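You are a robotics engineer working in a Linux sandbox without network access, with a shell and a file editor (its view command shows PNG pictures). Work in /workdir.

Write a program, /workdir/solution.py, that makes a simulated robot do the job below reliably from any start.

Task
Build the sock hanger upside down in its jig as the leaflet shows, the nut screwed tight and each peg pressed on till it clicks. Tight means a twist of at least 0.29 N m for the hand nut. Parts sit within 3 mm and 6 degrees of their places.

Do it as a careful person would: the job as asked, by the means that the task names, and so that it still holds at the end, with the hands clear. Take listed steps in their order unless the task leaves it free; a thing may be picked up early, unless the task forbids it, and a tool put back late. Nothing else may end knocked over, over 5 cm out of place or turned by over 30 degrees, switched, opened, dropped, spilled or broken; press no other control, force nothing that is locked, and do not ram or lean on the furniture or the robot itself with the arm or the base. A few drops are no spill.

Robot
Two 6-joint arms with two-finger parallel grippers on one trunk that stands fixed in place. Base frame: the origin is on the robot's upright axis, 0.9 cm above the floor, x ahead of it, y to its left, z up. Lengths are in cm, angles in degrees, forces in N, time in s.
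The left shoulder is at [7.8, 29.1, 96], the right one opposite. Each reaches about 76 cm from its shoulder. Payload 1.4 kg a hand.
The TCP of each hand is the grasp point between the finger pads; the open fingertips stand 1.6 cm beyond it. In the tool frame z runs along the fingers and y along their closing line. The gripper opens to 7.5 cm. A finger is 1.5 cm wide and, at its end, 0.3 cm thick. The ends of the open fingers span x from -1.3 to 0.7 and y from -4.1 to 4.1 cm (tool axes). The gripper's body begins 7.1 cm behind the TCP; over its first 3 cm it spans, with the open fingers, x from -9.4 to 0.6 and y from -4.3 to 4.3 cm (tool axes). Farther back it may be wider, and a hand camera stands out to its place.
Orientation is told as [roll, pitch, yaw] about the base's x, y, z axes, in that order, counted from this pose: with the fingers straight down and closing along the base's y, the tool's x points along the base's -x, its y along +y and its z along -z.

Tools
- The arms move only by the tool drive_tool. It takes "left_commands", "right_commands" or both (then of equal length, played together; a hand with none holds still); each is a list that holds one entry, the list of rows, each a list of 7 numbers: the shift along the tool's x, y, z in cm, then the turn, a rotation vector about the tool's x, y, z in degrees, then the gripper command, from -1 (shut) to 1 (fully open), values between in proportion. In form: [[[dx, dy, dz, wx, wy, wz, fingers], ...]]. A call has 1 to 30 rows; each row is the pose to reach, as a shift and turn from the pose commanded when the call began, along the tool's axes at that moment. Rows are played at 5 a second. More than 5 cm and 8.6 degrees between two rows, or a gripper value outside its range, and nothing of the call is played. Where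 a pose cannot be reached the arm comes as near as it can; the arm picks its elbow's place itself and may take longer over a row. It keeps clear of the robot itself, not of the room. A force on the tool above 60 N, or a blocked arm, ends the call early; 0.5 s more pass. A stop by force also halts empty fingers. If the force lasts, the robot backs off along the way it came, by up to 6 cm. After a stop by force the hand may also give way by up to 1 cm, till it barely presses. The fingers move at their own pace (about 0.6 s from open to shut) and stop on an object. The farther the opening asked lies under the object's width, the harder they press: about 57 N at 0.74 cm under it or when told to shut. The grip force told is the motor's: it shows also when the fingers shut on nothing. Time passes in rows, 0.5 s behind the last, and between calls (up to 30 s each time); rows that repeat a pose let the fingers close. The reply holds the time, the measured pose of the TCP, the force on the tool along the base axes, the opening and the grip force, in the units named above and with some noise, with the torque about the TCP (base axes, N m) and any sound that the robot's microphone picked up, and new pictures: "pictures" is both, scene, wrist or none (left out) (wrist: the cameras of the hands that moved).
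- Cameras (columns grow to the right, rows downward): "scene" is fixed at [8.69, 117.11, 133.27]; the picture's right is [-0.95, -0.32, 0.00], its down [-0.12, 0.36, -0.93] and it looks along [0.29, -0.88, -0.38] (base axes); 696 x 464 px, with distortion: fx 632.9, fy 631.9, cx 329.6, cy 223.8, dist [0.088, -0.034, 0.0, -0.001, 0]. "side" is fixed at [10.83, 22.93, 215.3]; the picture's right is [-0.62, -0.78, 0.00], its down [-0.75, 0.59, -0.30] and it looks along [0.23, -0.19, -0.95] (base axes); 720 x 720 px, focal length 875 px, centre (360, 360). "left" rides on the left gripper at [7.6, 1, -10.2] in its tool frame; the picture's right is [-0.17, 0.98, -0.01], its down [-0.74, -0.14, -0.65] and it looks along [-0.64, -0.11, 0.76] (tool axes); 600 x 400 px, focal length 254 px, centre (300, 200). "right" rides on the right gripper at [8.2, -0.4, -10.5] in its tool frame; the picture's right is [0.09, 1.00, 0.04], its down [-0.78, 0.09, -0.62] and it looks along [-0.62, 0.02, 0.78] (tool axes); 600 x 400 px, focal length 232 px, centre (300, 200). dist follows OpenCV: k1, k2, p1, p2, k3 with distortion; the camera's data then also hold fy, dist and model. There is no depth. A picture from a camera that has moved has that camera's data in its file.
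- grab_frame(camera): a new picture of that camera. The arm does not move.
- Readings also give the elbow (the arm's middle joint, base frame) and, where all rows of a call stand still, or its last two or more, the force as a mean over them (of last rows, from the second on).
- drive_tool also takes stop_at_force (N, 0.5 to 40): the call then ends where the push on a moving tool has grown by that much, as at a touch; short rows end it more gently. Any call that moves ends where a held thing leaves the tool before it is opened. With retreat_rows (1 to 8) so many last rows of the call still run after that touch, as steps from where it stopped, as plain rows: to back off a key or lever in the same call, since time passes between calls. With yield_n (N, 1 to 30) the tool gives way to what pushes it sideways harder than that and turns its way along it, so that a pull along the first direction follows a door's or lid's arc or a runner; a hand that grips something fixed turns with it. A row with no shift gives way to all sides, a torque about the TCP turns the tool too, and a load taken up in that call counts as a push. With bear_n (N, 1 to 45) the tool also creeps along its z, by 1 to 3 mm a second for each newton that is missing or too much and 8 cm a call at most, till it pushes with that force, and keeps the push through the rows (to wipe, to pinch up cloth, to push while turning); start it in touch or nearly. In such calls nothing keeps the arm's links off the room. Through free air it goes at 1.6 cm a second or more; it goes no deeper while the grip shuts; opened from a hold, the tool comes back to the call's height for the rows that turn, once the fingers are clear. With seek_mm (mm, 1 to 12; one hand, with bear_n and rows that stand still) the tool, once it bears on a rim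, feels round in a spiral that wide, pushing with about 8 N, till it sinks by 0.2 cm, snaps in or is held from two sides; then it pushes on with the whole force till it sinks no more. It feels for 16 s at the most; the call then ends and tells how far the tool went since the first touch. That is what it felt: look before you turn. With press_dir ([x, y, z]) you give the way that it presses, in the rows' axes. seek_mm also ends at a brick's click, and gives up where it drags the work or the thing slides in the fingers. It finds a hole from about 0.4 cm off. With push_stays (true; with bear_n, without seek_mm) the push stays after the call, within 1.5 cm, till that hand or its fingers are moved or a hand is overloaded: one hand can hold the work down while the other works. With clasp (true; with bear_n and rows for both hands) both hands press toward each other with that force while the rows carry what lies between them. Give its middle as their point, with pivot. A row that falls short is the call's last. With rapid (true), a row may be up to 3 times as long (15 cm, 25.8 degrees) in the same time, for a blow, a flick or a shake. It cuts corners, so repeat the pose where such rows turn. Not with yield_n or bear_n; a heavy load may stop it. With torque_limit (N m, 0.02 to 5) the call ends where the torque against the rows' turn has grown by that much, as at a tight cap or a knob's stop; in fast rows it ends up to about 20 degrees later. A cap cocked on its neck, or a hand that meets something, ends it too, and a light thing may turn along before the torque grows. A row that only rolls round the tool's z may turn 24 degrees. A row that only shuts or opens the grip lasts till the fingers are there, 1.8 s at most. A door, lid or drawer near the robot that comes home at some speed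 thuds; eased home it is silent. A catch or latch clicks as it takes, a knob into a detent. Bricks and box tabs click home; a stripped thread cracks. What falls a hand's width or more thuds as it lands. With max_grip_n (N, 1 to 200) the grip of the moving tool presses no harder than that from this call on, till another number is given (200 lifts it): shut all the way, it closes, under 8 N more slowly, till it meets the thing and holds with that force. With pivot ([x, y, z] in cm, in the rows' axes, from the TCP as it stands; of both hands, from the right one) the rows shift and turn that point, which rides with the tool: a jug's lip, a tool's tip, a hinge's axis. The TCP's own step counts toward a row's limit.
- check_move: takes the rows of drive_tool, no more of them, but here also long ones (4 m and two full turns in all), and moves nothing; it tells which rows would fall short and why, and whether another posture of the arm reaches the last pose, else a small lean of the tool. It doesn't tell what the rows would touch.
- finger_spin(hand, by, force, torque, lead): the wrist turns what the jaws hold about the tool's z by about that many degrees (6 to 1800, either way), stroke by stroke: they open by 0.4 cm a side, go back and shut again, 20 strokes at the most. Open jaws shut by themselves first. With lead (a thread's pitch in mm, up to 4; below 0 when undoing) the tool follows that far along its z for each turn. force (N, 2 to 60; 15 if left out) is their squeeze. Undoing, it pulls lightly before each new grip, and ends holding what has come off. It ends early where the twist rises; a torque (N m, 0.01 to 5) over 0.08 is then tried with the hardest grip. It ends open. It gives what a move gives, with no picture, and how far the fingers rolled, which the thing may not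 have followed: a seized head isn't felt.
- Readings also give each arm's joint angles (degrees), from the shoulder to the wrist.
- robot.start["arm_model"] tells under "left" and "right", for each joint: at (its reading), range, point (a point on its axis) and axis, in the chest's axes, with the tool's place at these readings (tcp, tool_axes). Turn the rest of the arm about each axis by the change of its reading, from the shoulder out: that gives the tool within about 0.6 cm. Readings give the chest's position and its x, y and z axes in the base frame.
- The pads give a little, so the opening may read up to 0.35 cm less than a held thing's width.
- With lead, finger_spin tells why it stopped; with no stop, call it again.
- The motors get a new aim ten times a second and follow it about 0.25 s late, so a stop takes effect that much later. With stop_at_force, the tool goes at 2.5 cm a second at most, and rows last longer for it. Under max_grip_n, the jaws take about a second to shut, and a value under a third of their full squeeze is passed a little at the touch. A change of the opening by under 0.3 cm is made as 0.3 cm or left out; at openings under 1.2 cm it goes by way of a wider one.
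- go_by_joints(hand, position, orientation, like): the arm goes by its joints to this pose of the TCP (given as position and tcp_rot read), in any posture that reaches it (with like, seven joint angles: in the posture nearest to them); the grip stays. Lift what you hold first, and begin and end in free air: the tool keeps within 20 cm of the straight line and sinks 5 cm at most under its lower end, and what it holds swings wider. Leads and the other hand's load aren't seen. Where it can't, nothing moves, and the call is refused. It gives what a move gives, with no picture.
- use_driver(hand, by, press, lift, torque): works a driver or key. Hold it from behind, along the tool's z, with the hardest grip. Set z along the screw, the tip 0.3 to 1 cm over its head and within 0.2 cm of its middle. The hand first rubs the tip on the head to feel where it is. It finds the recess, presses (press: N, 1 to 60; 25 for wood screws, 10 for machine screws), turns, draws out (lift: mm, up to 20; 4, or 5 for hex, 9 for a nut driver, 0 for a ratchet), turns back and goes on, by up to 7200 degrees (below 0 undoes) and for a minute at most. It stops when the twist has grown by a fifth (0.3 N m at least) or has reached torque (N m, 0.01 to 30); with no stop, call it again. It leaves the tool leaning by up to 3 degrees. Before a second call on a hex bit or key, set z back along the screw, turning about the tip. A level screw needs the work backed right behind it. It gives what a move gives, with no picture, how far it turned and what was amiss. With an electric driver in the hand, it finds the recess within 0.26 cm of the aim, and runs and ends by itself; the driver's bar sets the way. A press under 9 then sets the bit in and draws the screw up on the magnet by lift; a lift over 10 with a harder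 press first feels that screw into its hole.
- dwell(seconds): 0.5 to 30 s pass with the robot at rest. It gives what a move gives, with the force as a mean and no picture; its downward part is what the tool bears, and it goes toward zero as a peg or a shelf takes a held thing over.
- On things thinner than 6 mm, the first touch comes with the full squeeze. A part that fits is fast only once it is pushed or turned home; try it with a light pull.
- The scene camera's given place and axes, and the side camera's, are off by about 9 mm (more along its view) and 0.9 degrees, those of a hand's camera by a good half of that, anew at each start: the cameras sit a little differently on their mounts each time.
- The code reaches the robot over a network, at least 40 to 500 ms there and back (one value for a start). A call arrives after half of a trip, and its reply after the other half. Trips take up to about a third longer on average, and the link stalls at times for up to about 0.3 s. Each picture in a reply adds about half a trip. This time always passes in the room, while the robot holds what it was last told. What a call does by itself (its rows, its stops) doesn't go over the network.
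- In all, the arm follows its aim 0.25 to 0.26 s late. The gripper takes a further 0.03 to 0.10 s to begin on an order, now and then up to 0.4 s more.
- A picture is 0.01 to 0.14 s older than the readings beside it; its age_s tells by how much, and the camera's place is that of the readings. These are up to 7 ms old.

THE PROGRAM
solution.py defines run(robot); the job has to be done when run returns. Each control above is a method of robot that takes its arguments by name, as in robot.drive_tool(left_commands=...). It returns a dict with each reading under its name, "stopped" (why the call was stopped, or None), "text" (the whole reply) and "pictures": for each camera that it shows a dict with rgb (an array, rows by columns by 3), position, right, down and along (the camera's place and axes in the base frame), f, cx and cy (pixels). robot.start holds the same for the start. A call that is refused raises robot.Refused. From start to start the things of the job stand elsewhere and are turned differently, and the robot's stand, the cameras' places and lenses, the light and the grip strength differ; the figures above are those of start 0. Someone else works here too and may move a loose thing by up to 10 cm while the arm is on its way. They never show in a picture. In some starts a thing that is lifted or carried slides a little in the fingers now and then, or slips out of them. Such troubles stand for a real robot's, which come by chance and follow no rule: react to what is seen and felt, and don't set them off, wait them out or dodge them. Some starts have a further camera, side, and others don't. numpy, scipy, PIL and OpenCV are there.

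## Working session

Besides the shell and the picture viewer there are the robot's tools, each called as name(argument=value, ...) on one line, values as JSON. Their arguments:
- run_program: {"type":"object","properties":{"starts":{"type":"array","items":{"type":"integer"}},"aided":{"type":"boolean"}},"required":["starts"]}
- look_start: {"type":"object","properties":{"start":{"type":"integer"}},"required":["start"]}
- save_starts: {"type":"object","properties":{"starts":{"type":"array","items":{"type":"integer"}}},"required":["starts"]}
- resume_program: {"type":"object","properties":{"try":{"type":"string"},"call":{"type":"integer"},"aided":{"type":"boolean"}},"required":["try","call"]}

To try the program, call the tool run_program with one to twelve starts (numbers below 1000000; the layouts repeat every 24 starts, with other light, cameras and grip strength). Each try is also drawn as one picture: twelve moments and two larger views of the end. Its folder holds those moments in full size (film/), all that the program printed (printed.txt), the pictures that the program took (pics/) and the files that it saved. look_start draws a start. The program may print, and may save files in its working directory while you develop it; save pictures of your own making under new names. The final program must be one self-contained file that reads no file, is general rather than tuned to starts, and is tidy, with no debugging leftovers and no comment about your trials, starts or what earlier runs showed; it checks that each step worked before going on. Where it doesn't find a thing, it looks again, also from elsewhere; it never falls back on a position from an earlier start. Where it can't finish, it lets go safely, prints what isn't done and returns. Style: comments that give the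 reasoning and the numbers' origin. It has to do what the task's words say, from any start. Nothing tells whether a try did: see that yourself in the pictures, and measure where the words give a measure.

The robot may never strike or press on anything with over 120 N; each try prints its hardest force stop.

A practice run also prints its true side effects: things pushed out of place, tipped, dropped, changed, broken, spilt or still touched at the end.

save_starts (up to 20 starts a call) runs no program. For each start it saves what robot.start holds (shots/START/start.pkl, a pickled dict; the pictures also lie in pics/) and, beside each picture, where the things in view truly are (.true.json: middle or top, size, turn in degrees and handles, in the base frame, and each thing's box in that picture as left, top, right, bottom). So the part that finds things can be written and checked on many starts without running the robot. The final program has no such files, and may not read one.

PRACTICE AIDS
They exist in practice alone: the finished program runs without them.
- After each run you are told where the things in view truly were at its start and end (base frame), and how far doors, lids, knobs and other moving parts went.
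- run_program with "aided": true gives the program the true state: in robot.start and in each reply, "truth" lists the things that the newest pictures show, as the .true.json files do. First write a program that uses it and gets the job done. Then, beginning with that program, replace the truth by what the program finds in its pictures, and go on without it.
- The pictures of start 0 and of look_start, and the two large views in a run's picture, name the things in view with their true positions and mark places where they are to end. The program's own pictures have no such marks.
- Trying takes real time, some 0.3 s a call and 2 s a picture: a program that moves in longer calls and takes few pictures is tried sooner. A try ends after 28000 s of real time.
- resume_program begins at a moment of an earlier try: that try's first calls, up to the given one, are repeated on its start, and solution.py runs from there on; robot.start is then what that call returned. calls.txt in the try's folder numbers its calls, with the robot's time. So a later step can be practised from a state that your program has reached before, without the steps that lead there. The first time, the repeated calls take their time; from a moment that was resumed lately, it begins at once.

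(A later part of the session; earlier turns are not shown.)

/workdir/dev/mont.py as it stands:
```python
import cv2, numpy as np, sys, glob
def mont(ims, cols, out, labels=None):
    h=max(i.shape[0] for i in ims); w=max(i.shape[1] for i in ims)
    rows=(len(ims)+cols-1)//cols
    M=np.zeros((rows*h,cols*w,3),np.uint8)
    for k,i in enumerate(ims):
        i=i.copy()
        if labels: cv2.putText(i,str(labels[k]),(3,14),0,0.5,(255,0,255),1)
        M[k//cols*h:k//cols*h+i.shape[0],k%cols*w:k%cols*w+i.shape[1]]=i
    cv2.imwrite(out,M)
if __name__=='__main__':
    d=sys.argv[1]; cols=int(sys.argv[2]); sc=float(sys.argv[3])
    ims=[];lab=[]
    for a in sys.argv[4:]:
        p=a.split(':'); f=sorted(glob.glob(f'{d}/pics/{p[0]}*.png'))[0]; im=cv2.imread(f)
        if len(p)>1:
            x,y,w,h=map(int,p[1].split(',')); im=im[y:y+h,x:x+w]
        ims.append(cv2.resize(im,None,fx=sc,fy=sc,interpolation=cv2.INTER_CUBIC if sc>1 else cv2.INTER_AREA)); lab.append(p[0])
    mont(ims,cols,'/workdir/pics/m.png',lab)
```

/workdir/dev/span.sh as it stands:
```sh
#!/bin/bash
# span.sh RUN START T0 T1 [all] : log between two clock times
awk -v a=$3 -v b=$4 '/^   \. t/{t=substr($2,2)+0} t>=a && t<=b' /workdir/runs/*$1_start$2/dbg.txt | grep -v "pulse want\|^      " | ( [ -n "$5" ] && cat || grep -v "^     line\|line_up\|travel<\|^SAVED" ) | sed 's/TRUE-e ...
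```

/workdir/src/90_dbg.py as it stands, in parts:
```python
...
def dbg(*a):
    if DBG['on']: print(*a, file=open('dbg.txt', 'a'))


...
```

View /workdir/pics/m.png

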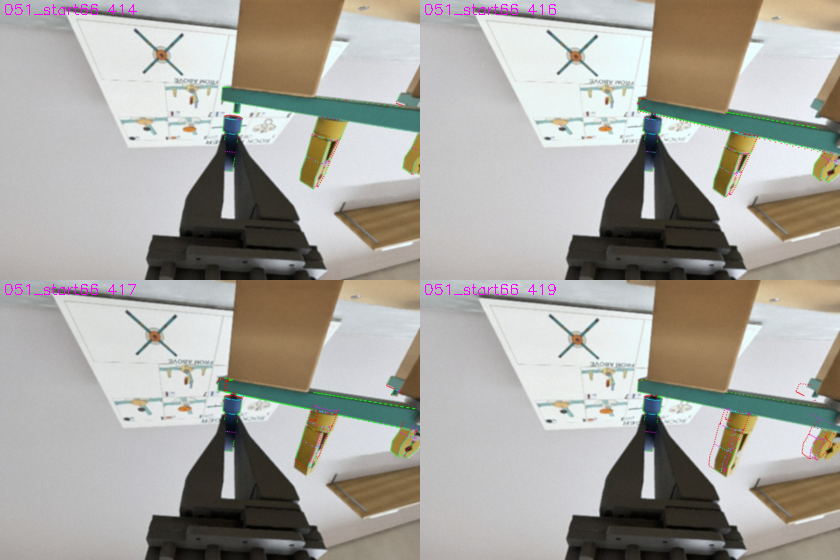

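```bash
cd /workdir && dev/span.sh 051 66 1555 1640 | cut -c1-200 | grep -v "pulse" | head -90
```

```text
 . t1555.1 r move<landings [62.54 -13.84 84.56] lag [0.3 0.8 -2.5 -2.3 -1.8 -1. ] F [-11.6, -4.2, 3.2] gap 1.01 
 hover [-0.93 -0.4 0.21] T [0.44 0.56 0.23] tilt 2/2 foot [82.2, 87.4]
 . t1566.1 r land<landings<plug [62.54 -13.94 84.77] lag [-0.2 1.1 -0.3 1. -0.3 0. ] F [-4.2, -0.9, 3.2] gap 1.01 
 . t1568.2 r sink<push<landings [62.53 -13.94 84.4 ] lag [0. 2.3 0.1 2.4 -0.2 0. ] F [-3.9, -1.7, 7.2] gap 1.01 
 land [-0.93 -0.41 0.21] want [-0.1 -0.08 0.82] T [0.3 0.57 0.26] tilt 2/2 foot [82.1, 87.4]
 . t1569.8 r move<landings [62.41 -13.97 85.83] lag [0.1 -2.4 0.8 0.4 -0.1 0.1] F [8.1, 3.3, -6.6] gap 1.01 
 . t1571.2 r move<landings [62.71 -13.79 84.65] lag [0.2 1.8 -2.1 -3. -1.4 0.6] F [-11.2, -2.8, 6.7] gap 1.01 
 hover [-0.82 -0.34 0.26] T [0.35 0.6 0.19] tilt 3/3 foot [82.1, 87.4]
 . t1572.5 r move<landings [62.69 -13.71 84.57] lag [0.2 1.5 -2.2 -2.4 -0.7 -1.4] F [-9.4, -3.2, 5.4] gap 1.01 
 hover [-0.83 -0.34 0.25] T [0.34 0.52 0.19] tilt 2/3 foot [82.2, 87.4]
 . t1573.9 r move<landings [62.73 -13.67 84.62] lag [0.2 0.7 -2.3 -2.2 -0.6 -1.1] F [-10.0, -3.0, 2.3] gap 1.01 
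 hover [-0.78 -0.32 0.27] T [0.29 0.58 0.14] tilt 2/3 foot [82.2, 87.4]
 . t1584.7 r land<landings<plug [62.75 -13.8 84.7 ] lag [-0.2 1. -0.3 1. -0.2 -0. ] F [-2.5, -0.5, 2.1] gap 1.01 
 . t1586.8 r sink<push<landings [62.76 -13.77 84.4 ] lag [-0. 2.4 0.1 2.3 -0.2 0. ] F [-4.7, -0.8, 7.3] gap 1.01 
 land [-0.79 -0.33 0.26] want [-0.1 -0.08 0.82] T [0.23 0.55 0.19] tilt 2/3 foot [82.1, 87.4]
 . t1588.4 r move<landings [62.64 -13.72 85.63] lag [-0. -2.7 0.9 0.6 -0. 0.1] F [7.6, 1.6, -7.0] gap 1.01 
 . t1589.7 r move<landings [62.84 -13.57 84.65] lag [0.2 1.7 -2. -3. -1.5 0.5] F [-10.6, -3.8, 6.3] gap 1.01 
 hover [-0.78 -0.31 0.3 ] T [0.25 0.62 0.13] tilt 3/3 foot [82.1, 87.4]
 . t1591.0 r move<landings [62.86 -13.58 84.63] lag [0.2 1.5 -2.1 -2.6 -1.4 -1.6] F [-11.3, -4.2, 5.6] gap 1.01 
 hover [-0.75 -0.3 0.3 ] T [0.24 0.58 0.12] tilt 3/3 foot [82.2, 87.4]
 . t1592.3 r move<landings [62.89 -13.56 84.65] lag [0.2 0.8 -2. -2.7 -1.5 -1.4] F [-9.8, -3.3, 3.0] gap 1.01 
 hover [-0.72 -0.3 0.3 ] T [0.21 0.65 0.11] tilt 2/3 foot [82.2, 87.4]
 . t1603.2 r land<landings<plug [62.89 -13.63 84.69] lag [-0.2 1. -0.3 1.1 -0.1 -0.1] F [-3.5, -0.2, 2.8] gap 1.01 
 . t1605.3 r sink<push<landings [62.89 -13.54 84.4 ] lag [-0.2 2.4 0.1 2.4 -0.1 -0.1] F [-5.4, -1.9, 6.9] gap 1.01 
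 land [-0.74 -0.28 0.29] want [-0.1 -0.08 0.82] T [0.15 0.56 0.15] tilt 2/3 foot [82.2, 87.4]
 . t1606.8 r move<landings [62.82 -13.52 85.63] lag [0. -2.8 0.9 0.7 -0.2 0. ] F [8.5, 2.4, -7.2] gap 1.01 
 . t1608.1 r move<landings [62.96 -13.39 84.66] lag [0.1 1.6 -2. -2.9 -1.6 -1.1] F [-12.1, -4.2, 6.1] gap 1.01 
 hover [-0.75 -0.29 0.33] T [0.22 0.62 0.1 ] tilt 2/3 foot [82.2, 87.4]
 . t1609.5 r move<landings [62.97 -13.41 84.6 ] lag [0.2 1.4 -2.1 -2.4 -1.7 -0.6] F [-11.0, -5.0, 5.8] gap 1.01 
 hover [-0.77 -0.3 0.31] T [0.2 0.57 0.11] tilt 2/3 foot [82.2, 87.4]
 . t1610.9 r move<landings [63.03 -13.39 84.75] lag [0.2 -2.5 -2.2 -2.4 -1.7 -1.1] F [-5.3, -3.1, -5.1] gap 1.01 
 hover [-0.78 -0.31 0.32] T [0.18 0.55 0.09] tilt 2/3 foot [82.2, 87.4]
 . t1621.7 r land<landings<plug [62.94 -13.48 84.75] lag [-0.2 1. -0.3 0.8 -0.1 -0. ] F [-2.8, -0.2, 3.0] gap 1.01 
 . t1623.8 r sink<push<landings [62.92 -13.42 84.42] lag [-0.1 2.4 0.1 2.2 -0.2 0. ] F [-5.2, -1.0, 7.4] gap 1.01 
 land [-0.79 -0.45 0.29] want [-0.1 -0.08 0.82] T [0.16 0.73 0.14] tilt 2/3 foot [82.2, 87.4]
 . t1625.3 r move<landings [62.82 -13.55 85.6 ] lag [0. -2.9 0.6 1.1 0.1 0.1] F [9.1, 2.3, -7.0] gap 1.01 
 . t1626.7 r move<landings [63.02 -13.37 84.63] lag [0.3 1.6 -2.2 -2.7 -1.6 0.1] F [-13.2, -4.6, 7.1] gap 1.01 
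 hover [-0.78 -0.31 0.33] T [0.15 0.59 0.09] tilt 2/3 foot [82.2, 87.4]
 . t1628.0 r move<landings [63.04 -13.27 84.64] lag [0.1 1.5 -2.2 -2.3 -1.4 0.1] F [-12.0, -3.7, 5.5] gap 1.01 
 hover [-0.78 -0.3 0.33] T [0.21 0.53 0.08] tilt 2/3 foot [82.2, 87.4]
 . t1629.3 r move<landings [63.04 -13.28 84.65] lag [0.2 0.8 -2.3 -2.4 -1.5 0. ] F [-8.6, -3.9, 3.1] gap 1.01 
 hover [-0.78 -0.3 0.33] T [0.2 0.52 0.07] tilt 2/3 foot [82.2, 87.4]
```

```bash
cd /workdir && dev/span.sh 051 66 1640 1665 | cut -c1-220 | grep -v "pulse" | head -30; cat > dev/t_hover.py <<'EOF'
import glob,re,numpy as np,sys
rows=[]
for f in sorted(glob.glob('/workdir/runs/0[45]*/dbg.txt')):
    if int(f.split('/')[3][:3])<44: continue
    kind=None;run=[];t=0
    for l in open(f):
        if l.startswith('   . t'): t=float(l.split()[1][1:])
        if l.startswith('PICK'): kind=l.split()[1]
        if l.startswith('  hover'):
            run.append(np.array(l.split('[')[1].split(']')[0].split(),float))
        elif l.startswith(('  land','SETBACK','PICK')):
            if run and kind=='peg': rows.append((f.split('/')[3],t,len(run),run[-1]))
            run=[]
print(len(rows))
for r in rows:
    if r[3][2]<0.8 or r[2]==3 and np.hypot(*r[3][:2])>0.5: print(r)
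EOF
python dev/t_hover.py
```

```text
 . t1640.1 r land<landings<plug [63.01 -13.39 84.76] lag [-0.2 1.1 -0.3 0.8 0. -0. ] F [-4.8, -1.6, 3.5] gap 1.01 
 . t1642.2 r sink<push<landings [63.01 -13.35 84.49] lag [0. 2.5 0.1 2. -0.3 -0.1] F [-6.6, -1.8, 7.7] gap 1.01 
 land [-0.79 -0.46 0.29] want [-0.1 -0.08 0.82] T [0.08 0.63 0.11] tilt 2/3 foot [82.2, 87.4]
 . t1643.8 r move<landings [62.95 -13.42 85.71] lag [0.1 -2.8 0.9 0.5 -0.2 0. ] F [7.2, 2.3, -7.4] gap 1.01 
 . t1644.7 r relax<clings<stuck [62.92 -13.44 85.66] lag [-0.2 -0.6 -0.3 -0.2 0. 0.1] F [-0.7, -0.4, -2.0] gap 1.01 
 . t1645.6 r jog<lift<clings [62.96 -13.43 85.84] lag [-0.2 -2.9 -0.1 -0.4 -0.1 0.1] F [7.3, 2.1, -8.7] gap 1.01 
 . t1646.6 r jog<clings<stuck [62.88 -13.16 85.82] lag [1.1 -0.7 -0.2 -0.2 -0.1 -0. ] F [1.6, -2.5, -2.2] gap 1.01 
 CATCH UP 0.39 440 [-0.18 -0.43 0.84 -1.1 -1.97 -1.52 0. ]
 drag [-0.09 0.2 1.18] 0.82
 pull [-0.89 -0.44 0.35] T [0.14 0.4 -0.13] tilt 2/3 foot [83.2, 88.4] BASE TRUE-est [-0.9 -0. 0.69] tilt 2/4 yaw -30.0/-31 foot [81.2, 83.7]
SETBACK the peg did not find its pin
 . t1648.3 r relax<recover<persist [62.92 -13.29 85.82] lag [0.1 -0.5 -0.2 -0.2 0.1 0. ] F [0.0, 0.8, -0.7] gap 1.01 
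 . t1649.8 r move<recover [62.66 -13.33 88.77] lag [-0. -2.7 -1.5 0.6 0.1 0. ] F [0.7, -1.5, -7.7] gap 1.01 
 . t1659.2 r move<lay_down [41. -24.15 75.98] lag [-0.1 2.9 1.3 -2.1 1.1 -0.9] F [0.5, -0.8, 8.2] gap 1.01 
 felt [0.66 0.08 0.48] [0.5, -0.8, 8.2]
 . t1660.1 r relax<let_go<lay_down [40.78 -24.12 76.02] lag [-0. -0.1 -0.5 -0.6 -0.3 -0. ] F [0.5, 0.2, 1.3] gap 1.01 
 . t1661.4 r grip<let_go<lay_down [40.78 -24.14 76.03] lag [-0. -0.2 -0.4 -0.7 -0.2 0. ] F [0.0, 0.1, -0.8] gap 2.3 
 . t1662.7 r move<let_go [41.29 -24.11 80.1 ] lag [-0. -1.1 -1.5 2.1 -0. 0. ] F [0.0, -0.1, -4.4] gap 2.3 
 UNSEEN after laying T [1.76 0.1 3.1 ] tilt 43/93 foot [74.7, 79.7]
 . t1664.8 r grip<lay_down<recover [41.35 -24.13 80.4 ] lag [0.1 -1.1 -1. 1. -0.1 -0. ] F [1.4, 0.0, -3.3] gap 7.5 
 laid False T [1.76 0.1 3.1 ] tilt 43/93 foot [74.7, 79.7]
620
('044_start25', 1097.5, 3, array([ 0.18, -0.53,  1.17]))
('044_start32', 1491.0, 3, array([0.38, 0.37, 1.44]))
('049_start66', 1687.3, 3, array([-0.35,  0.56,  1.71]))
('051_start66', 1568.2, 3, array([-0.93, -0.4 ,  0.21]))
('051_start66', 1586.8, 3, array([-0.78, -0.32,  0.27]))
('051_start66', 1605.3, 3, array([-0.72, -0.3 ,  0.3 ]))
('051_start66', 1623.8, 3, array([-0.78, -0.31,  0.32]))
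('051_start66', 1642.2, 3, array([-0.78, -0.3 ,  0.33]))
```

```bash
cd /workdir && for f in runs/051*/dbg.txt; do awk -v f=$f '/^   \. t/{last=$2" "$4} /CATCH UP/{ if ($3>0.7 && $4>100) print substr(f,10,8), last, $0}' $f; done | sed 's/  */ /g'; echo; grep -h -A1 "^  drag" runs/04[89]*/dbg.txt runs/051*/dbg.txt | grep -v "^--" | paste - - | sed 's/  */ /g; s/\[ /[/g; s/TRUE-est/T/g; s/ yaw [-0-9.\/]*//g' | awk '{gsub(/[\[\]]/," "); if ($4>0.5 && $5>0.7) print}' | cut -c1-200 | sed 's/  */ /g'
```

```text
start61/ t1900.8 sink<push<plug CATCH UP 0.79 205 [-0.02 0.01 -0.04 0.14 -0.04 -0.26 -0. ]
start61/ t1990.8 sink<push<plug CATCH UP 0.82 204 [-0.04 -0.02 -0.07 0.17 -0.07 -0.66 -0. ]
start65/ t940.9 move<landings CATCH UP 0.93 372 [ 0.54 0.17 0.25 1.31 -1.27 -1.03 -0. ]
start65/ t1053.6 travel<landings CATCH UP 0.84 452 [ 0.45 0.09 -0.18 -0.09 -0.3 3.23 0. ]
start66/ t1301.9 sink<push<plug CATCH UP 0.88 183 [-0.13 0.11 -0.23 0.36 0.37 0.61 -0. ]
start66/ t1535.1 sink<push<plug CATCH UP 0.85 262 [ 0.72 0.99 -0.02 0.55 -0.91 3.59 -0. ]
start72/ t1321.9 sink<push<plug CATCH UP 0.94 298 [ 0.63 -0.41 -0. -0.14 -0.33 -1.28 -0. ]
start72/ t1394.0 sink<push<landings CATCH UP 0.83 339 [ 1.11 0.41 0.25 1.34 -1.25 0.89 -0. ]
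start73/ t1450.5 sink<push<landings CATCH UP 0.95 402 [ 0.8 0.09 0.09 1.34 -0.95 -0.48 -0. ]
start73/ t1523.5 move<landings CATCH UP 0.88 390 [-0.24 -0.15 -0.66 0.47 1.38 -1.85 0. ]
start73/ t1525.1 move<landings CATCH UP 0.91 515 [ 0.52 0.03 0.59 -1.05 -1.67 0.74 -0. ]
start73/ t1531.7 sink<push<landings CATCH UP 0.96 391 [ 0.55 0.08 0.02 -1.41 -0.56 0.84 -0. ]
start74/ t1325.9 sink<push<plug CATCH UP 0.93 378 [-0.05 0.49 -0.15 0.52 -0.83 0.99 -0. ]
start75/ t1226.2 jog<clings<stuck CATCH UP 0.87 152 [-0.1 0.39 0.05 -0.23 -0.03 -1.83 -0. ]

 drag 0.48 -0.09 0.69 0.89	 pull 0.03 -1.26 1.36 T 0.51 0.36 -0.16 tilt 7/7 foot 82.9, 88.3 BASE T 0.88 -0.03 0.65 tilt 0/6 foot 80.6, 82.7 
 drag 0.52 -0.1 0.65 0.98	 pull 0.11 -1.29 1.96 T 0.51 0.39 -0.2 tilt 7/6 foot 83.4, 88.8 BASE T 0.94 0. 0.68 tilt 0/6 foot 80.6, 82.7 
 drag 0.48 -0.09 0.68 0.87	 pull 0.3 -1.4 1.76 T 0.56 0.37 -0.23 tilt 7/7 foot 83.2, 88.6 BASE T 0.91 0. 0.69 tilt 0/6 foot 80.6, 82.7 
 drag 0.39 -0.09 0.62 0.97	 pull 0.32 -1.08 1.85 T 0.59 0.42 -0.26 tilt 8/7 foot 83.2, 88.6 BASE T 0.78 0.03 0.68 tilt 0/6 foot 80.6, 82.7 
 drag 0.49 0.02 0.76 0.81	 pull 0.9 -2.49 2.28 T 0.64 0.37 -0.22 tilt 9/8 foot 83.8, 89.2 BASE T 0.77 0.06 0.69 tilt 0/6 foot 80.6, 82.7 
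 drag -0.49 0.64 0.92 0.72	 pull 0.29 -0.8 -0.29 T 0.46 0.25 0.59 tilt 5/4 foot 82.1, 87.5 BASE T 0.33 0.94 0.47 tilt 0/4 foot 80.6, 82.7 
 drag -0.77 1.01 0.64 0.75	 pull 0.92 0.29 0.81 T 0.51 0.57 0.02 tilt 5/6 foot 82.3, 87.6 BASE T 0.05 1.21 0.5 tilt 0/5 foot 80.6, 82.7 
 drag -1.04 1.06 0.77 0.75	 pull 1.33 -0.78 -0.4 T 0.52 0.55 -0.11 tilt 3/5 foot 81.2, 86.4 BASE T -0.03 1.24 0.5 tilt 0/5 foot 80.6, 82.7 
 drag -0.89 1.01 0.52 0.75	 pull 1.18 -0.4 0.32 T 0.48 0.33 -0.32 tilt 6/6 foot 81.4, 86.8 BASE T 0.1 1.21 0.45 tilt 0/4 foot 80.6, 82.7 
 drag -0.89 1.05 0.53 0.77	 pull 1.27 -0.39 0.17 T 0.58 0.32 -0.51 tilt 9/5 foot 81.0, 86.5 BASE T 0.16 1.28 0.44 tilt 0/4 foot 80.6, 82.7 
 drag -0.86 1.07 0.59 0.80	 pull 1.27 -0.39 0.23 T 0.55 0.3 -0.64 tilt 9/5 foot 81.1, 86.6 BASE T 0.17 1.3 0.44 tilt 0/4 foot 80.6, 82.7 
 drag -0.99 1.06 0.73 0.84	 pull 1.19 -0.26 0.81 T 0.39 0.31 -0.07 tilt 5/6 foot 82.4, 87.7 BASE T 0.05 1.17 0.42 tilt 0/4 foot 80.6, 82.7 
 drag -0.97 1.06 0.75 0.74	 pull 1.19 0.02 0.69 T 0.51 0.3 -0.06 tilt 6/8 foot 82.3, 87.6 BASE T 0.03 1.14 0.42 tilt 0/4 foot 80.6, 82.7 
 drag -0.69 0.96 0.76 0.82	 pull 0.56 0.57 1.05 T 0.49 0.32 -0.14 tilt 5/6 foot 82.7, 88.0 BASE T 0.04 1.1 0.43 tilt 0/4 foot 80.6, 82.7 
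 drag -1.08 1.09 0.72 0.73	 pull 0.93 -0.54 1.03 T 0.39 0.32 -0.06 tilt 5/6 foot 82.6, 87.9 BASE T -0.07 1.08 0.44 tilt 0/4 foot 80.6, 82.7 
 drag -1.13 1.21 0.8 0.73	 pull 1.27 -0.79 -0.45 T 0.63 0.5 -0.03 tilt 6/5 foot 81.2, 86.5 BASE T -0.06 1.35 0.55 tilt 0/4 foot 80.6, 82.7 
 drag -1.11 1.21 0.8 0.71	 pull 1.26 -0.85 -0.29 T 0.63 0.55 -0.01 tilt 5/5 foot 81.3, 86.6 BASE T 0.05 1.37 0.55 tilt 0/4 foot 80.6, 82.7 
 drag -0.09 0.2 1.18 0.82	 pull -0.89 -0.44 0.35 T 0.14 0.4 -0.13 tilt 2/3 foot 83.2, 88.4 BASE T -0.9 -0. 0.69 tilt 2/4 foot 81.2, 83.7 
```

```bash
cd /workdir && dev/span.sh 051 65 930 1040 | grep -v "^ \. \|^ press" | cut -c1-200; echo; dev/span.sh 051 72 1380 1500 | grep -v "^ \. \|^ press" | cut -c1-200 | head -50
```

```text
 at grasp err [-0.06 0.04 -0.11] T [-0.62 -0.45 0.07] tilt 93/91 foot [72.9, 74.9]
 lifted gap 1.37 T [-0.62 -0.37 0.13] tilt 94/93 foot [76.2, 78.2]
 CATCH UP 0.93 372 [0.54 0.17 0.25 1.31 -1.27 -1.03 -0. ]
 hover [-0.49 -0.35 1.19] T [-0.2 -0.46 0.34] tilt 1/1 foot [83.5, 89.1]
 hover [-0.26 0.06 1.36] T [-0.2 -0.49 0.39] tilt 1/1 foot [83.7, 89.2]
 land [-0.16 0.05 0.82] want [0. 0. 0.92] T [-0.18 -0.61 0.35] tilt 2/2 foot [83.1, 88.7]
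 sink [-0.38 0.02 0.68] T [-0.09 -0.63 0.51] tilt 2/2 foot [83.1, 88.7]
 unpressed [-0.58 -0.02 0.63] T [-0.08 -0.67 0.51] tilt 2/2 foot [83.1, 88.7]
 drag [0.62 0.85 0.33] 0.48
 pull [-0.91 1.55 1.48] T [-0.01 -0.69 0.46] tilt 3/3 foot [83.9, 89.6] BASE TRUE-est [-1.27 -0.77 0.05] tilt 0/4 yaw -45.0/-45 foot [81.0, 83.2]
 hover [-0.32 -0.12 1.19] T [-0.09 -0.7 0.52] tilt 3/3 foot [83.7, 89.3]
 land [0.09 0.06 -0.37] want [0.09 0.01 0.87] T [-0.08 -0.65 0.48] tilt 2/2 foot [82.1, 87.7]
 drag [0.69 0.84 0.69] 0.38
 pull [-0.26 1.8 0.42] T [-0.06 -0.72 0.49] tilt 3/3 foot [82.9, 88.6] BASE TRUE-est [-1.19 -0.71 0.02] tilt 0/4 yaw -46.0/-46 foot [81.0, 83.2]
 hover [-0.3 -0.1 1.11] T [-0.17 -0.61 0.47] tilt 4/4 foot [83.6, 89.2]
 land [-0.17 0.02 -0.5 ] want [0.09 0.01 0.87] T [-0.08 -0.69 0.66] tilt 3/3 foot [82.2, 87.8]
 CATCH UP 0.58 378 [0.62 0.17 0.35 0.89 -1.34 -0.15 -0. ]
 drag [0.34 0.37 0.47] 0.39
 pull [-0.38 1.41 0.45] T [-0.02 -0.66 0.52] tilt 4/4 foot [83.0, 88.7] BASE TRUE-est [-1.31 -0.78 -0.01] tilt 0/4 yaw -47.0/-46 foot [81.0, 83.2]
 hover [-0.2 0.05 1.16] T [-0.09 -0.79 0.5 ] tilt 4/4 foot [83.6, 89.3]
 land [0.01 -0.36 -0.4 ] want [0.09 0.01 0.87] T [-0.13 -0.6 0.56] tilt 3/3 foot [82.1, 87.8]
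 CATCH UP 0.68 408 [-0.42 -0.08 -0.09 0.2 0.21 -1.05 0. ]
 drag [-0.13 -0.22 0.26] 0.58
 pull [-0.28 0.97 0.1 ] T [-0.12 -0.61 0.46] tilt 4/4 foot [82.6, 88.2] BASE TRUE-est [-1.23 -0.81 -0.01] tilt 0/5 yaw -47.0/-47 foot [81.0, 83.2]
 hover [-0.38 0.09 1.05] T [-0.04 -0.61 0.6 ] tilt 4/4 foot [83.6, 89.3]
 land [0.02 -0.05 -0.47] want [0.09 0.01 0.87] T [-0.13 -0.63 0.63] tilt 4/4 foot [82.1, 87.8]
 drag [0.71 0.65 0.81] 0.39
 pull [-0.29 1.39 -0.2 ] T [-0.1 -0.52 0.56] tilt 4/4 foot [82.4, 88.1] BASE TRUE-est [-1.11 -0.75 -0.02] tilt 0/5 yaw -47.0/-47 foot [81.0, 83.2]
 hover [-0.19 0.01 1.35] T [-0.16 -0.64 0.51] tilt 5/5 foot [83.9, 89.6]
 CATCH UP 0.65 403 [-0.67 -0.04 -0.14 0.67 0.65 -2.67 -0. ]
 land [-0.11 -0.1 -0.19] want [0.09 0.01 0.87] T [-0.1 -0.57 0.54] tilt 4/4 foot [82.4, 88.0]
 CATCH UP 0.69 380 [0.76 0.18 0.53 0.87 -1.86 0.25 -0. ]
 drag [0.11 0.09 0.52] 0.63
 pull [-0.33 1.58 0.79] T [-0.05 -0.73 0.47] tilt 6/6 foot [83.3, 89.0] BASE TRUE-est [-1.23 -0.76 -0.01] tilt 0/6 yaw -48.0/-47 foot [81.0, 83.2]
 drag [-0.15 -0.05 -0.03] 0.92
 pull [0.67 -0.18 2.28] T [-0.28 -0.49 0.39] tilt 6/6 foot [84.7, 90.4] BASE TRUE-est [-1.16 -0.76 -0.02] tilt 0/6 yaw -48.0/-47 foot [81.0, 83.2]
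SETBACK the peg did not find its pin
 felt [-0. -0.01 -0.07] [-5.4, 1.2, 7.8]
 laid True T [-0.7 -0.56 -0.01] tilt 93/93 foot [72.9, 74.9]
PICK peg blue right (2.85, -0.47, 0, -24) (0, 0) [42.96 -46. 74.04] cost 1.3 seat

 lifted gap 1.05 T [0.04 -0.14 -0.09] tilt 93/92 foot [76.7, 78.6]
 CATCH UP 0.63 318 [0.71 0.45 0.28 1.22 -1.33 0.5 -0. ]
 hover [0.26 -0.29 1.33] T [0.08 -0.28 -0.17] tilt 1/1 foot [83.1, 88.6]
 CATCH UP 0.83 339 [1.11 0.41 0.25 1.34 -1.25 0.89 -0. ]
 land [-1.09 -0.36 0.51] want [0. 0. 0.91] T [0.26 -0.38 0.17] tilt 1/1 foot [82.8, 88.2]
 hover [-0.37 -0.19 0.77] T [0.33 -0.41 0.2 ] tilt 0/1 foot [83.2, 88.6]
 hover [-0.09 -0.1 1.27] T [0.3 -0.47 0.1 ] tilt 1/2 foot [83.6, 89.0]
 land [0.14 0.12 -0.35] want [0. 0. 0.91] T [0.23 -0.34 0.17] tilt 1/2 foot [82.0, 87.4]
 CATCH UP 0.60 436 [-0.76 -0.2 -0.26 0.47 1.03 -2.67 -0. ]
 drag [0.14 0.04 0.29] 0.65
 pull [-0.19 1.2 0.46] T [0.3 -0.4 0.17] tilt 2/3 foot [82.7, 88.2] BASE TRUE-est [-0.61 -0.67 -0.26] tilt 0/3 yaw -39.0/-38 foot [80.8, 82.9]
 hover [0.08 0.1 1.74] T [0.24 -0.39 -0.06] tilt 2/3 foot [83.8, 89.2]
 land [-0.18 -0.27 0.58] want [0. 0. 0.91] T [0.29 -0.37 0.17] tilt 2/2 foot [82.9, 88.4]
 drag [0.09 0.08 -0. ] 0.80
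 pull [0.5 -2.34 0.51] T [0.25 -0.14 0.33] tilt 3/4 foot [82.9, 88.4] BASE TRUE-est [-0.8 -0.82 -0.26] tilt 0/3 yaw -38.0/-36 foot [80.8, 82.9]
 hover [-0.19 -0.04 1. ] T [0.3 -0.29 0.13] tilt 3/3 foot [83.2, 88.7]
 land [-0.51 0.22 -0.6 ] want [-0.12 -0.09 0.86] T [0.47 -0.38 0.4 ] tilt 2/2 foot [81.9, 87.4]
 hover [-0.24 -0.07 1.02] T [0.34 -0.41 0.15] tilt 2/3 foot [83.4, 88.9]
 CATCH UP 0.63 355 [-0.57 -0.23 -0.15 0.32 0.02 -1.65 0. ]
 land [-0.34 -0.2 -0.49] want [-0.12 -0.09 0.86] T [0.34 -0.39 0.27] tilt 2/2 foot [81.9, 87.4]
 drag [0.13 0.08 -0.02] 0.80
 pull [0.53 -2.5 -0.26] T [0.33 -0.14 0.42] tilt 2/3 foot [82.3, 87.8] BASE TRUE-est [-0.91 -0.99 -0.33] tilt 0/4 yaw -39.0/-37 foot [80.8, 82.9]
 hover [-0.04 -0.39 1.27] T [0.22 -0.25 0.07] tilt 3/4 foot [83.6, 89.1]
 CATCH UP 0.64 403 [-0.97 -0.59 -0.29 1.09 1.25 -4.58 0. ]
 land [-0.44 -0.22 -0.47] want [-0.12 -0.09 0.86] T [0.27 -0.23 0.2 ] tilt 2/3 foot [81.9, 87.4]
 drag [0.08 0.06 0. ] 0.81
 pull [0.39 -2.07 0.23] T [0.3 -0.32 0.4 ] tilt 3/3 foot [82.8, 88.3] BASE TRUE-est [-1.04 -1.06 -0.34] tilt 0/4 yaw -40.0/-37 foot [80.8, 82.9]
 drag [-0.88 -0.37 0.01] 0.10
 pull [0.28 -1.3 2.79] T [0.31 -0.42 0.24] tilt 3/4 foot [85.2, 90.7] BASE TRUE-est [-1.04 -1.06 -0.34] tilt 0/4 yaw -40.0/-37 foot [80.8, 82.9]
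SETBACK the peg did not find its pin
 felt [-0.04 -0.33 -0.21] [-4.7, -0.8, 6.2]
 laid True T [0.07 -0.08 -0.21] tilt 93/92 foot [72.9, 74.8]
PICK peg blue right (2.85, -0.47, 0, -24) (0, 0) [42.89 -34.52 74.2 ] cost 1.3 seat
 at grasp err [0.03 -0.1 0.05] T [0.06 -0.12 -0.19] tilt 93/92 foot [72.9, 74.8]
 lifted gap 1.05 T [0.07 -0.11 -0.17] tilt 92/92 foot [76.8, 78.7]
 hover [-0.18 -0.19 1.11] T [0.01 -0.35 -0.25] tilt 1/2 foot [82.9, 88.4]
 land [0.25 0.12 0.89] want [0. 0. 0.91] T [0.04 -0.28 -0.21] tilt 2/4 foot [82.7, 88.1]
 sink [0.3 0.12 0.61] T [-0.02 -0.35 -0.21] tilt 2/4 foot [82.4, 87.8]
```

```bash
cd /workdir && awk '/^   \. t/{t=substr($2,2)+0} t>=928 && t<=944' runs/051_start65/dbg.txt | grep "^      v\|CATCH\|  land\|pull\|hover\|^   \. t" | grep -v "yellow\|disc\|nut\|pulse" | sed 's/  */ /g' | cut -c1-120 | tail -42; cat dev/v.py
```

```text
 v328 peg blue sup 0.85 out 243 shown 0.86 sur 0.8 [ 0.05 -0.01 0.06 1.05 1.67 -0.45 0. ]
 v328 peg blue sup 0.86 out 243 shown 0.86 sur 0.7 [ 0.04 -0.01 0.07 1.06 1.71 -0.44 0. ]
 v328 peg blue sup 0.87 out 241 shown 0.86 sur 0.5 [ 0.04 -0.01 0.09 1.06 1.78 -0.44 0. ]
 v328 peg blue sup 0.88 out 241 shown 0.86 sur 0.4 [ 0.03 -0. 0.12 1.08 1.9 -0.43 0. ]
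 v328 peg blue sup 0.86 out 243 shown 0.86 sur 0.7 [ 0.04 -0.01 0.07 1.06 1.71 -0.44 0. ]
 . t938.3 r travel<landings [ 52.62 -13.95 92.12] lag [ 0.4 0.9 1.3 -3.5 -1.3 -1.1] F [1.4, -0.1, 4.4] gap 1.37 
 . t939.5 r travel<landings [ 52.79 -13.98 87.42] lag [ 0.2 1. 1.1 -2.4 -0.2 -0. ] F [0.4, 0.2, 4.7] gap 1.37 
 v329 peg blue sup 0.57 out 198 shown 0.73 sur 1.1 [ 0.03 0.01 0.02 0.38 -0.82 -0.17 -0. ]
 v329 peg blue sup 0.74 out 239 shown 0.85 sur 0.8 [-0. -0. 0. 0.23 -0.32 -0.57 0. ]
 v329 peg blue sup 0.74 out 239 shown 0.85 sur 0.6 [ 0.01 0. 0.01 0.32 -0.53 -0.58 -0. ]
 v329 peg blue sup 0.75 out 236 shown 0.84 sur 0.6 [ 0.05 0.01 0.03 0.38 -0.77 -0.59 -0. ]
 v329 peg blue sup 0.72 out 242 shown 0.86 sur 0.5 [ 0.02 0.01 0.02 0.34 -0.67 -0.61 0. ]
 v329 peg blue sup 0.74 out 239 shown 0.85 sur 0.6 [ 0.01 0. 0.01 0.32 -0.53 -0.58 -0. ]
 v330 jig wood sup 0.94 out 338 shown 0.12 sur 2.6 [ 0.12 0.23 0.15 0.28 -0.31 0.14 -0. ]
 v331 peg blue sup 0.76 out 241 shown 0.86 sur 0.4 [ 0.01 0. 0. 0.07 0.02 -0.42 -0. ]
 v331 arm teal sup 0.98 out 378 shown 0.55 sur 0.8 [ 0.02 0.03 0.04 -0.12 -0.05 0.25 -0. ]
 v331 hub white sup 0.49 out 31 shown 0.04 sur 1.7 [-0. -0.01 0.04 -0. -0.05 -1.07 -0. ]
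 v331 arm teal sup 0.98 out 378 shown 0.55 sur 0.8 [ 0.02 0.03 0.04 -0.12 -0.05 0.25 -0. ]
 . t940.9 r move<landings [ 52.97 -14.03 86.02] lag [ 0.6 1.2 -1.1 -1.8 -0.9 1.2] F [-4.7, -2.9, 4.5] gap 1.37 
 v332 peg blue sup 0.68 out 241 shown 0.86 sur 0.3 [ 0.01 -0. -0. -0.04 0.03 -0.16 -0. ]
 v332 arm teal sup 0.54 out 385 shown 0.59 sur 1.3 [ 0.09 0.02 0.11 0.15 -0.25 0.09 0. ]
 v332 arm teal sup 0.91 out 372 shown 0.58 sur 4.5 [ 0.55 0.17 0.25 1.3 -1.26 -1.03 -0. ]
 v332 arm teal sup 0.93 out 372 shown 0.58 sur 4.5 [ 0.54 0.17 0.25 1.31 -1.27 -1.05 -0. ]
 v332 arm teal sup 0.92 out 372 shown 0.58 sur 4.5 [ 0.54 0.17 0.25 1.31 -1.27 -1.04 -0. ]
 v332 arm teal sup 0.93 out 372 shown 0.58 sur 4.5 [ 0.54 0.17 0.25 1.31 -1.27 -1.03 -0. ]
 v332 arm teal sup 0.92 out 372 shown 0.58 sur 4.4 [ 0.53 0.17 0.25 1.31 -1.25 -1.04 -0. ]
 v332 arm teal sup 0.93 out 372 shown 0.58 sur 4.4 [ 0.54 0.17 0.25 1.31 -1.26 -1.02 -0. ]
 v332 arm teal sup 0.90 out 372 shown 0.58 sur 4.4 [ 0.53 0.17 0.25 1.32 -1.27 -1. -0. ]
 v332 arm teal sup 0.92 out 372 shown 0.58 sur 4.5 [ 0.54 0.17 0.25 1.32 -1.27 -1.05 -0. ]
 v332 arm teal sup 0.92 out 372 shown 0.58 sur 4.5 [ 0.54 0.17 0.25 1.32 -1.28 -1.05 -0. ]
 CATCH UP 0.93 372 [ 0.54 0.17 0.25 1.31 -1.27 -1.03 -0. ]
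 v332 hub white sup 0.52 out 30 shown 0.03 sur 1.8 [-0.05 0.02 -0.04 0.32 -0.32 -0.16 -0. ]
 v332 arm teal sup 0.90 out 378 shown 0.59 sur 3.1 [ 0.2 0.14 0.05 0.94 -0.61 -0.86 -0. ]
 v332 arm teal sup 0.00 out 36 shown 0.18 sur 0.0 [ 0. -0. 0. 0. 0. 0. 0.]
 hover [-0.49 -0.35 1.19] TRUE-est [-0.2 -0.46 0.34] tilt 1/1 yaw -77.0/103 foot [83.5, 89.1]
 . t942.5 r move<landings [ 53.14 -13.81 86.03] lag [-0.4 1.4 -1.1 -2.2 0.9 1. ] F [-5.5, -1.0, 4.8] gap 1.37 
 v333 peg blue sup 0.67 out 241 shown 0.86 sur 0.3 [ 0.01 0.01 0.01 0.04 -0.01 -0.07 -0. ]
 v333 arm teal sup 0.95 out 388 shown 0.59 sur 2.9 [ 0.17 -0. 0.11 0.69 -0.51 -0.64 0. ]
 v333 hub white sup 0.40 out 32 shown 0.03 sur 0.6 [-0.06 0.02 0.02 0.06 -0.04 -0.01 -0. ]
 v333 arm teal sup 0.95 out 388 shown 0.59 sur 2.9 [ 0.17 -0. 0.11 0.69 -0.51 -0.64 0. ]
 v333 arm teal sup 0.00 out 43 shown 0.23 sur 0.0 [ 0. -0. 0. 0. 0. 0. 0.]
 hover [-0.26 0.06 1.36] TRUE-est [-0.2 -0.49 0.39] tilt 1/1 yaw -77.0/103 foot [83.7, 89.2]
import sys,cv2,glob; sys.path.insert(0,'/workdir/dev')
from mont import mont
# v.py cols scale run:idx[:x,y,w,h] ...   (crop in the picture's own pixels)
cols=int(sys.argv[1]); sc=float(sys.argv[2]); ims=[];lab=[];run=None;crop=None
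for a in sys.argv[3:]:
    if '_' in a: run=glob.glob(f'/workdir/runs/*{a.replace("_","_start")}')[0]; continue
    if ',' in a: crop=[2*int(v) for v in a.split(',')]; continue
    im=cv2.imread(f'{run}/v/{int(a):03d}.jpg')
    if crop: x,y,w,h=crop; im=im[y:y+h,x:x+w]
    ims.append(cv2.resize(im,None,fx=sc/2,fy=sc/2,interpolation=cv2.INTER_CUBIC if sc>2 else cv2.INTER_AREA)); lab.append(run[-11:]+' '+a)
mont(ims,cols,'/workdir/pics/m.png',lab)
```

```bash
cd /workdir && python dev/v.py 1 3 051_65 240,60,360,130 331 332 333
```

```text
(no output)
```

View /workdir/pics/m.png

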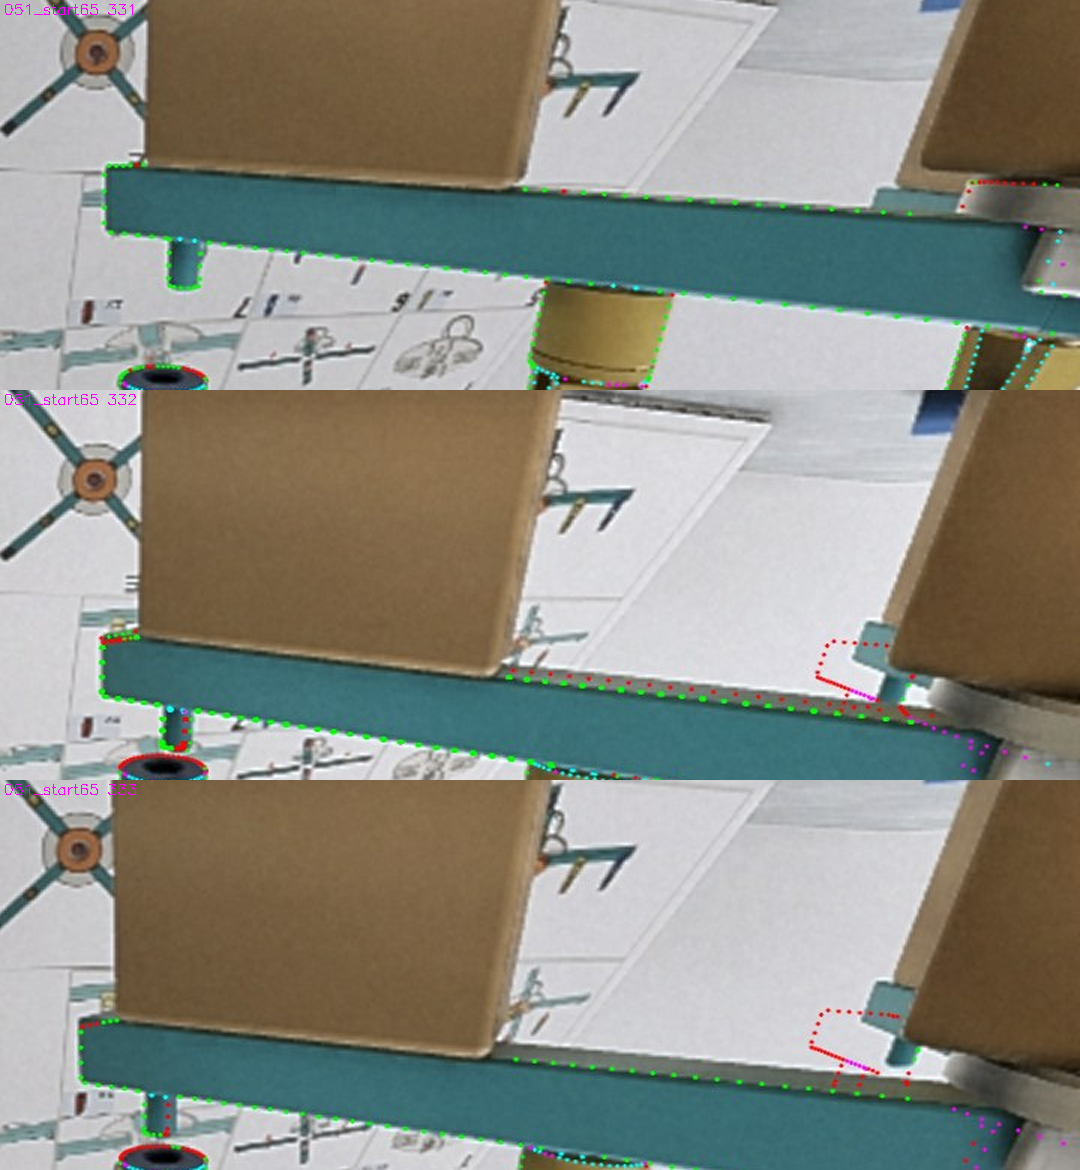

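```bash
cd /workdir && head -50 dev/t_drag.py; cat dev/ck.py; cat dev/resume.py; ls runs/051_start65 | tr '\n' ' '; ls runs/051_start65/pics | sed -n '300,304p'; cat dev/callof.sh
```

```text
# t_drag.py RUN checkpoint v0 v1 label material side : replay sights on pictures v0..v1
exec(open('/workdir/dev/ck.py').read())
import json,re,os
def small(p):
    a=cv2.resize(cv2.imread(p,0),(150,100),interpolation=cv2.INTER_AREA).astype('f4').ravel(); a-=a.mean(); return a/np.linalg.norm(a)
for run in sys.argv[1:]:
    run='runs/'+run.replace('_','_start'); names=glob.glob(run+'/pics/*_left.png')+glob.glob(run+'/pics/*_right.png'); A=np.array([small(n) for n in names])
    legs=[]; leg=None
    for l in open(run+'/dbg.txt'):
        if l.startswith('SAVED'): ck=l.split()[1]
        m=re.match(r'PICK (\w+) (\w+) (\w+) (\(.*?\)) ',l)
        if m: leg=dict(ck=ck,material=m[2],side=m[3],label=eval(m[4]),v=[],shut=False,pulls={}); legs.append(leg); continue
        if l.startswith('SETBACK') or 'let_go' in l: leg=None
        if not leg: continue
        if '<shut' in l: leg['shut']=True
        m=re.match(r'      v(\d+) ',l)
        if m and leg['shut'] and int(m[1]) not in leg['v']: leg['v'].append(int(m[1]))
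        if l.startswith('  pull'):
            m,tp,tb=[np.array(s.split(),float) for s in re.findall(r'\[([-\d. ]*?)\]',l)[:3]]; leg['pulls'][leg['v'][-1]]=m+tp-tb
    for leg in legs:
        if not leg['pulls']: continue
        W,=restore(None,f"{run}/{leg['ck']}.pkl"); hand=W.hands[leg['side']=='right']; part=W.loose(leg['material'])[0]
        g=[g for g in GRASPS['peg'] if g.label==leg['label']][0]; hand.gap=1.05; hand.fingers.shape=fingers_at(1.05)
        part.frame,part.holder,hand.held=inverse(g.tool),hand.model,part; W.estimator.put(part,doubt((0.15,0.07,0.15),(2,4,2)))
        seats=W.seats.get(leg['material']) or W.seats_for(leg['material'],W.seats)
        for i,v in enumerate(leg['v']):
            p=names[(A@small(f'{run}/v/{v:03d}.jpg')).argmax()][:-4]; d=json.load(open(p+'.json')); d['rgb']=cv2.imread(p+'.png')[...,::-1]
            u,_,w=np.linalg.svd(np.transpose([d['right'],d['down'],d['along']]))
            W.estimator.arm_moved(hand.model,solve_joints(hand.side,pose(d['position'],u@w)@inverse(hand.model.bracket))); hand.reply=dict(hand.reply,pictures={hand.side:d})
            try:
                if i<3: W.check_hold(hand); W.look(hand,[W.jig]); W.rattle(1); continue
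                seat=min(seats,key=lambda s:norm(W.miss(part,s))); L=Leg(0,0,hand,part,g,0,0,seat); miss=W.sight(L)
            except Setback as e: print(e); continue
            if v in leg['pulls']: dr=W.drag(L); print(run[5:],v,'miss',miss,'drag',dr,'-> %.2f z %.2f'%(norm((miss-dr)[:2]),(miss-dr)[2]),'true %.2f z %.2f'%(norm(leg['pulls'][v][:2]),leg['pulls'][v][2]))
import sys,glob; sys.path.insert(0,'/workdir/dev')
G={'__name__':'<run_path>'}; exec(compile(''.join(open(f).read() for f in sorted(glob.glob('/workdir/src/*.py'))),'solution.py','exec'),G); globals().update({k:v for k,v in G.items() if k!='__name__'})
DBG['on']=False


def run(robot):
    import glob, re
    for f in sorted(glob.glob('/workdir/runs/*/dbg.txt'))[::-1]:
        names = [m.group(1) for m in re.finditer(r'SAVED (\S+) clock (\S+)', open(f).read()) if abs(float(m.group(2)) - robot.start['clock']) < 0.051]
        if names:
            job, *_ = restore(robot, f.replace('dbg.txt', names[-1] + '.pkl'))
            if norm(np.subtract(job.hands[0].reply['left_position'], robot.start['left_position'])) < 1.5 and norm(np.subtract(job.hands[1].reply['right_position'], robot.start['right_position'])) < 1.5: break
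    else:
        raise SystemExit('no checkpoint')
    dbg('RESUME', f, names)
    try:
        if not job.seats: job.persist(job.make_ready)
        for m in KIT:
            job.persist(job.fill, m)
            if m == globals().get('UNTIL'): return
        job.persist(job.withdraw)
    finally:
        flush_pic()
blue1.0.pkl blue2.0.pkl blue3.0.pkl blue4.0.pkl calls.txt dark0.5.pkl dark1.0.pkl dbg.txt film film.png lead.txt orange1.0.pkl pics printed.txt red1.0.pkl solution.py stock.pkl teal1.0.pkl teal2.0.pkl teal3.0.pkl teal4.0.pkl v yellow1.0.pkl yellow2.0.pkl yellow2.5.pkl yellow3.0.pkl yellow4.0.pkl 670_right.png
671_right.json
671_right.png
672_right.json
672_right.png
#!/bin/bash
# callof.sh RUN START : checkpoints with their call numbers
d=$(ls -d /workdir/runs/*$1_start$2); grep "^SAVED" $d/dbg.txt | awk '{c[$2]=$4} END{for(k in c) print c[k], k}' | sort -n | while read t n; do echo -n "$n=$(awk -v t=$t '$2==t{print $1}' $d/calls.txt | tail -1) "; done; echo
```

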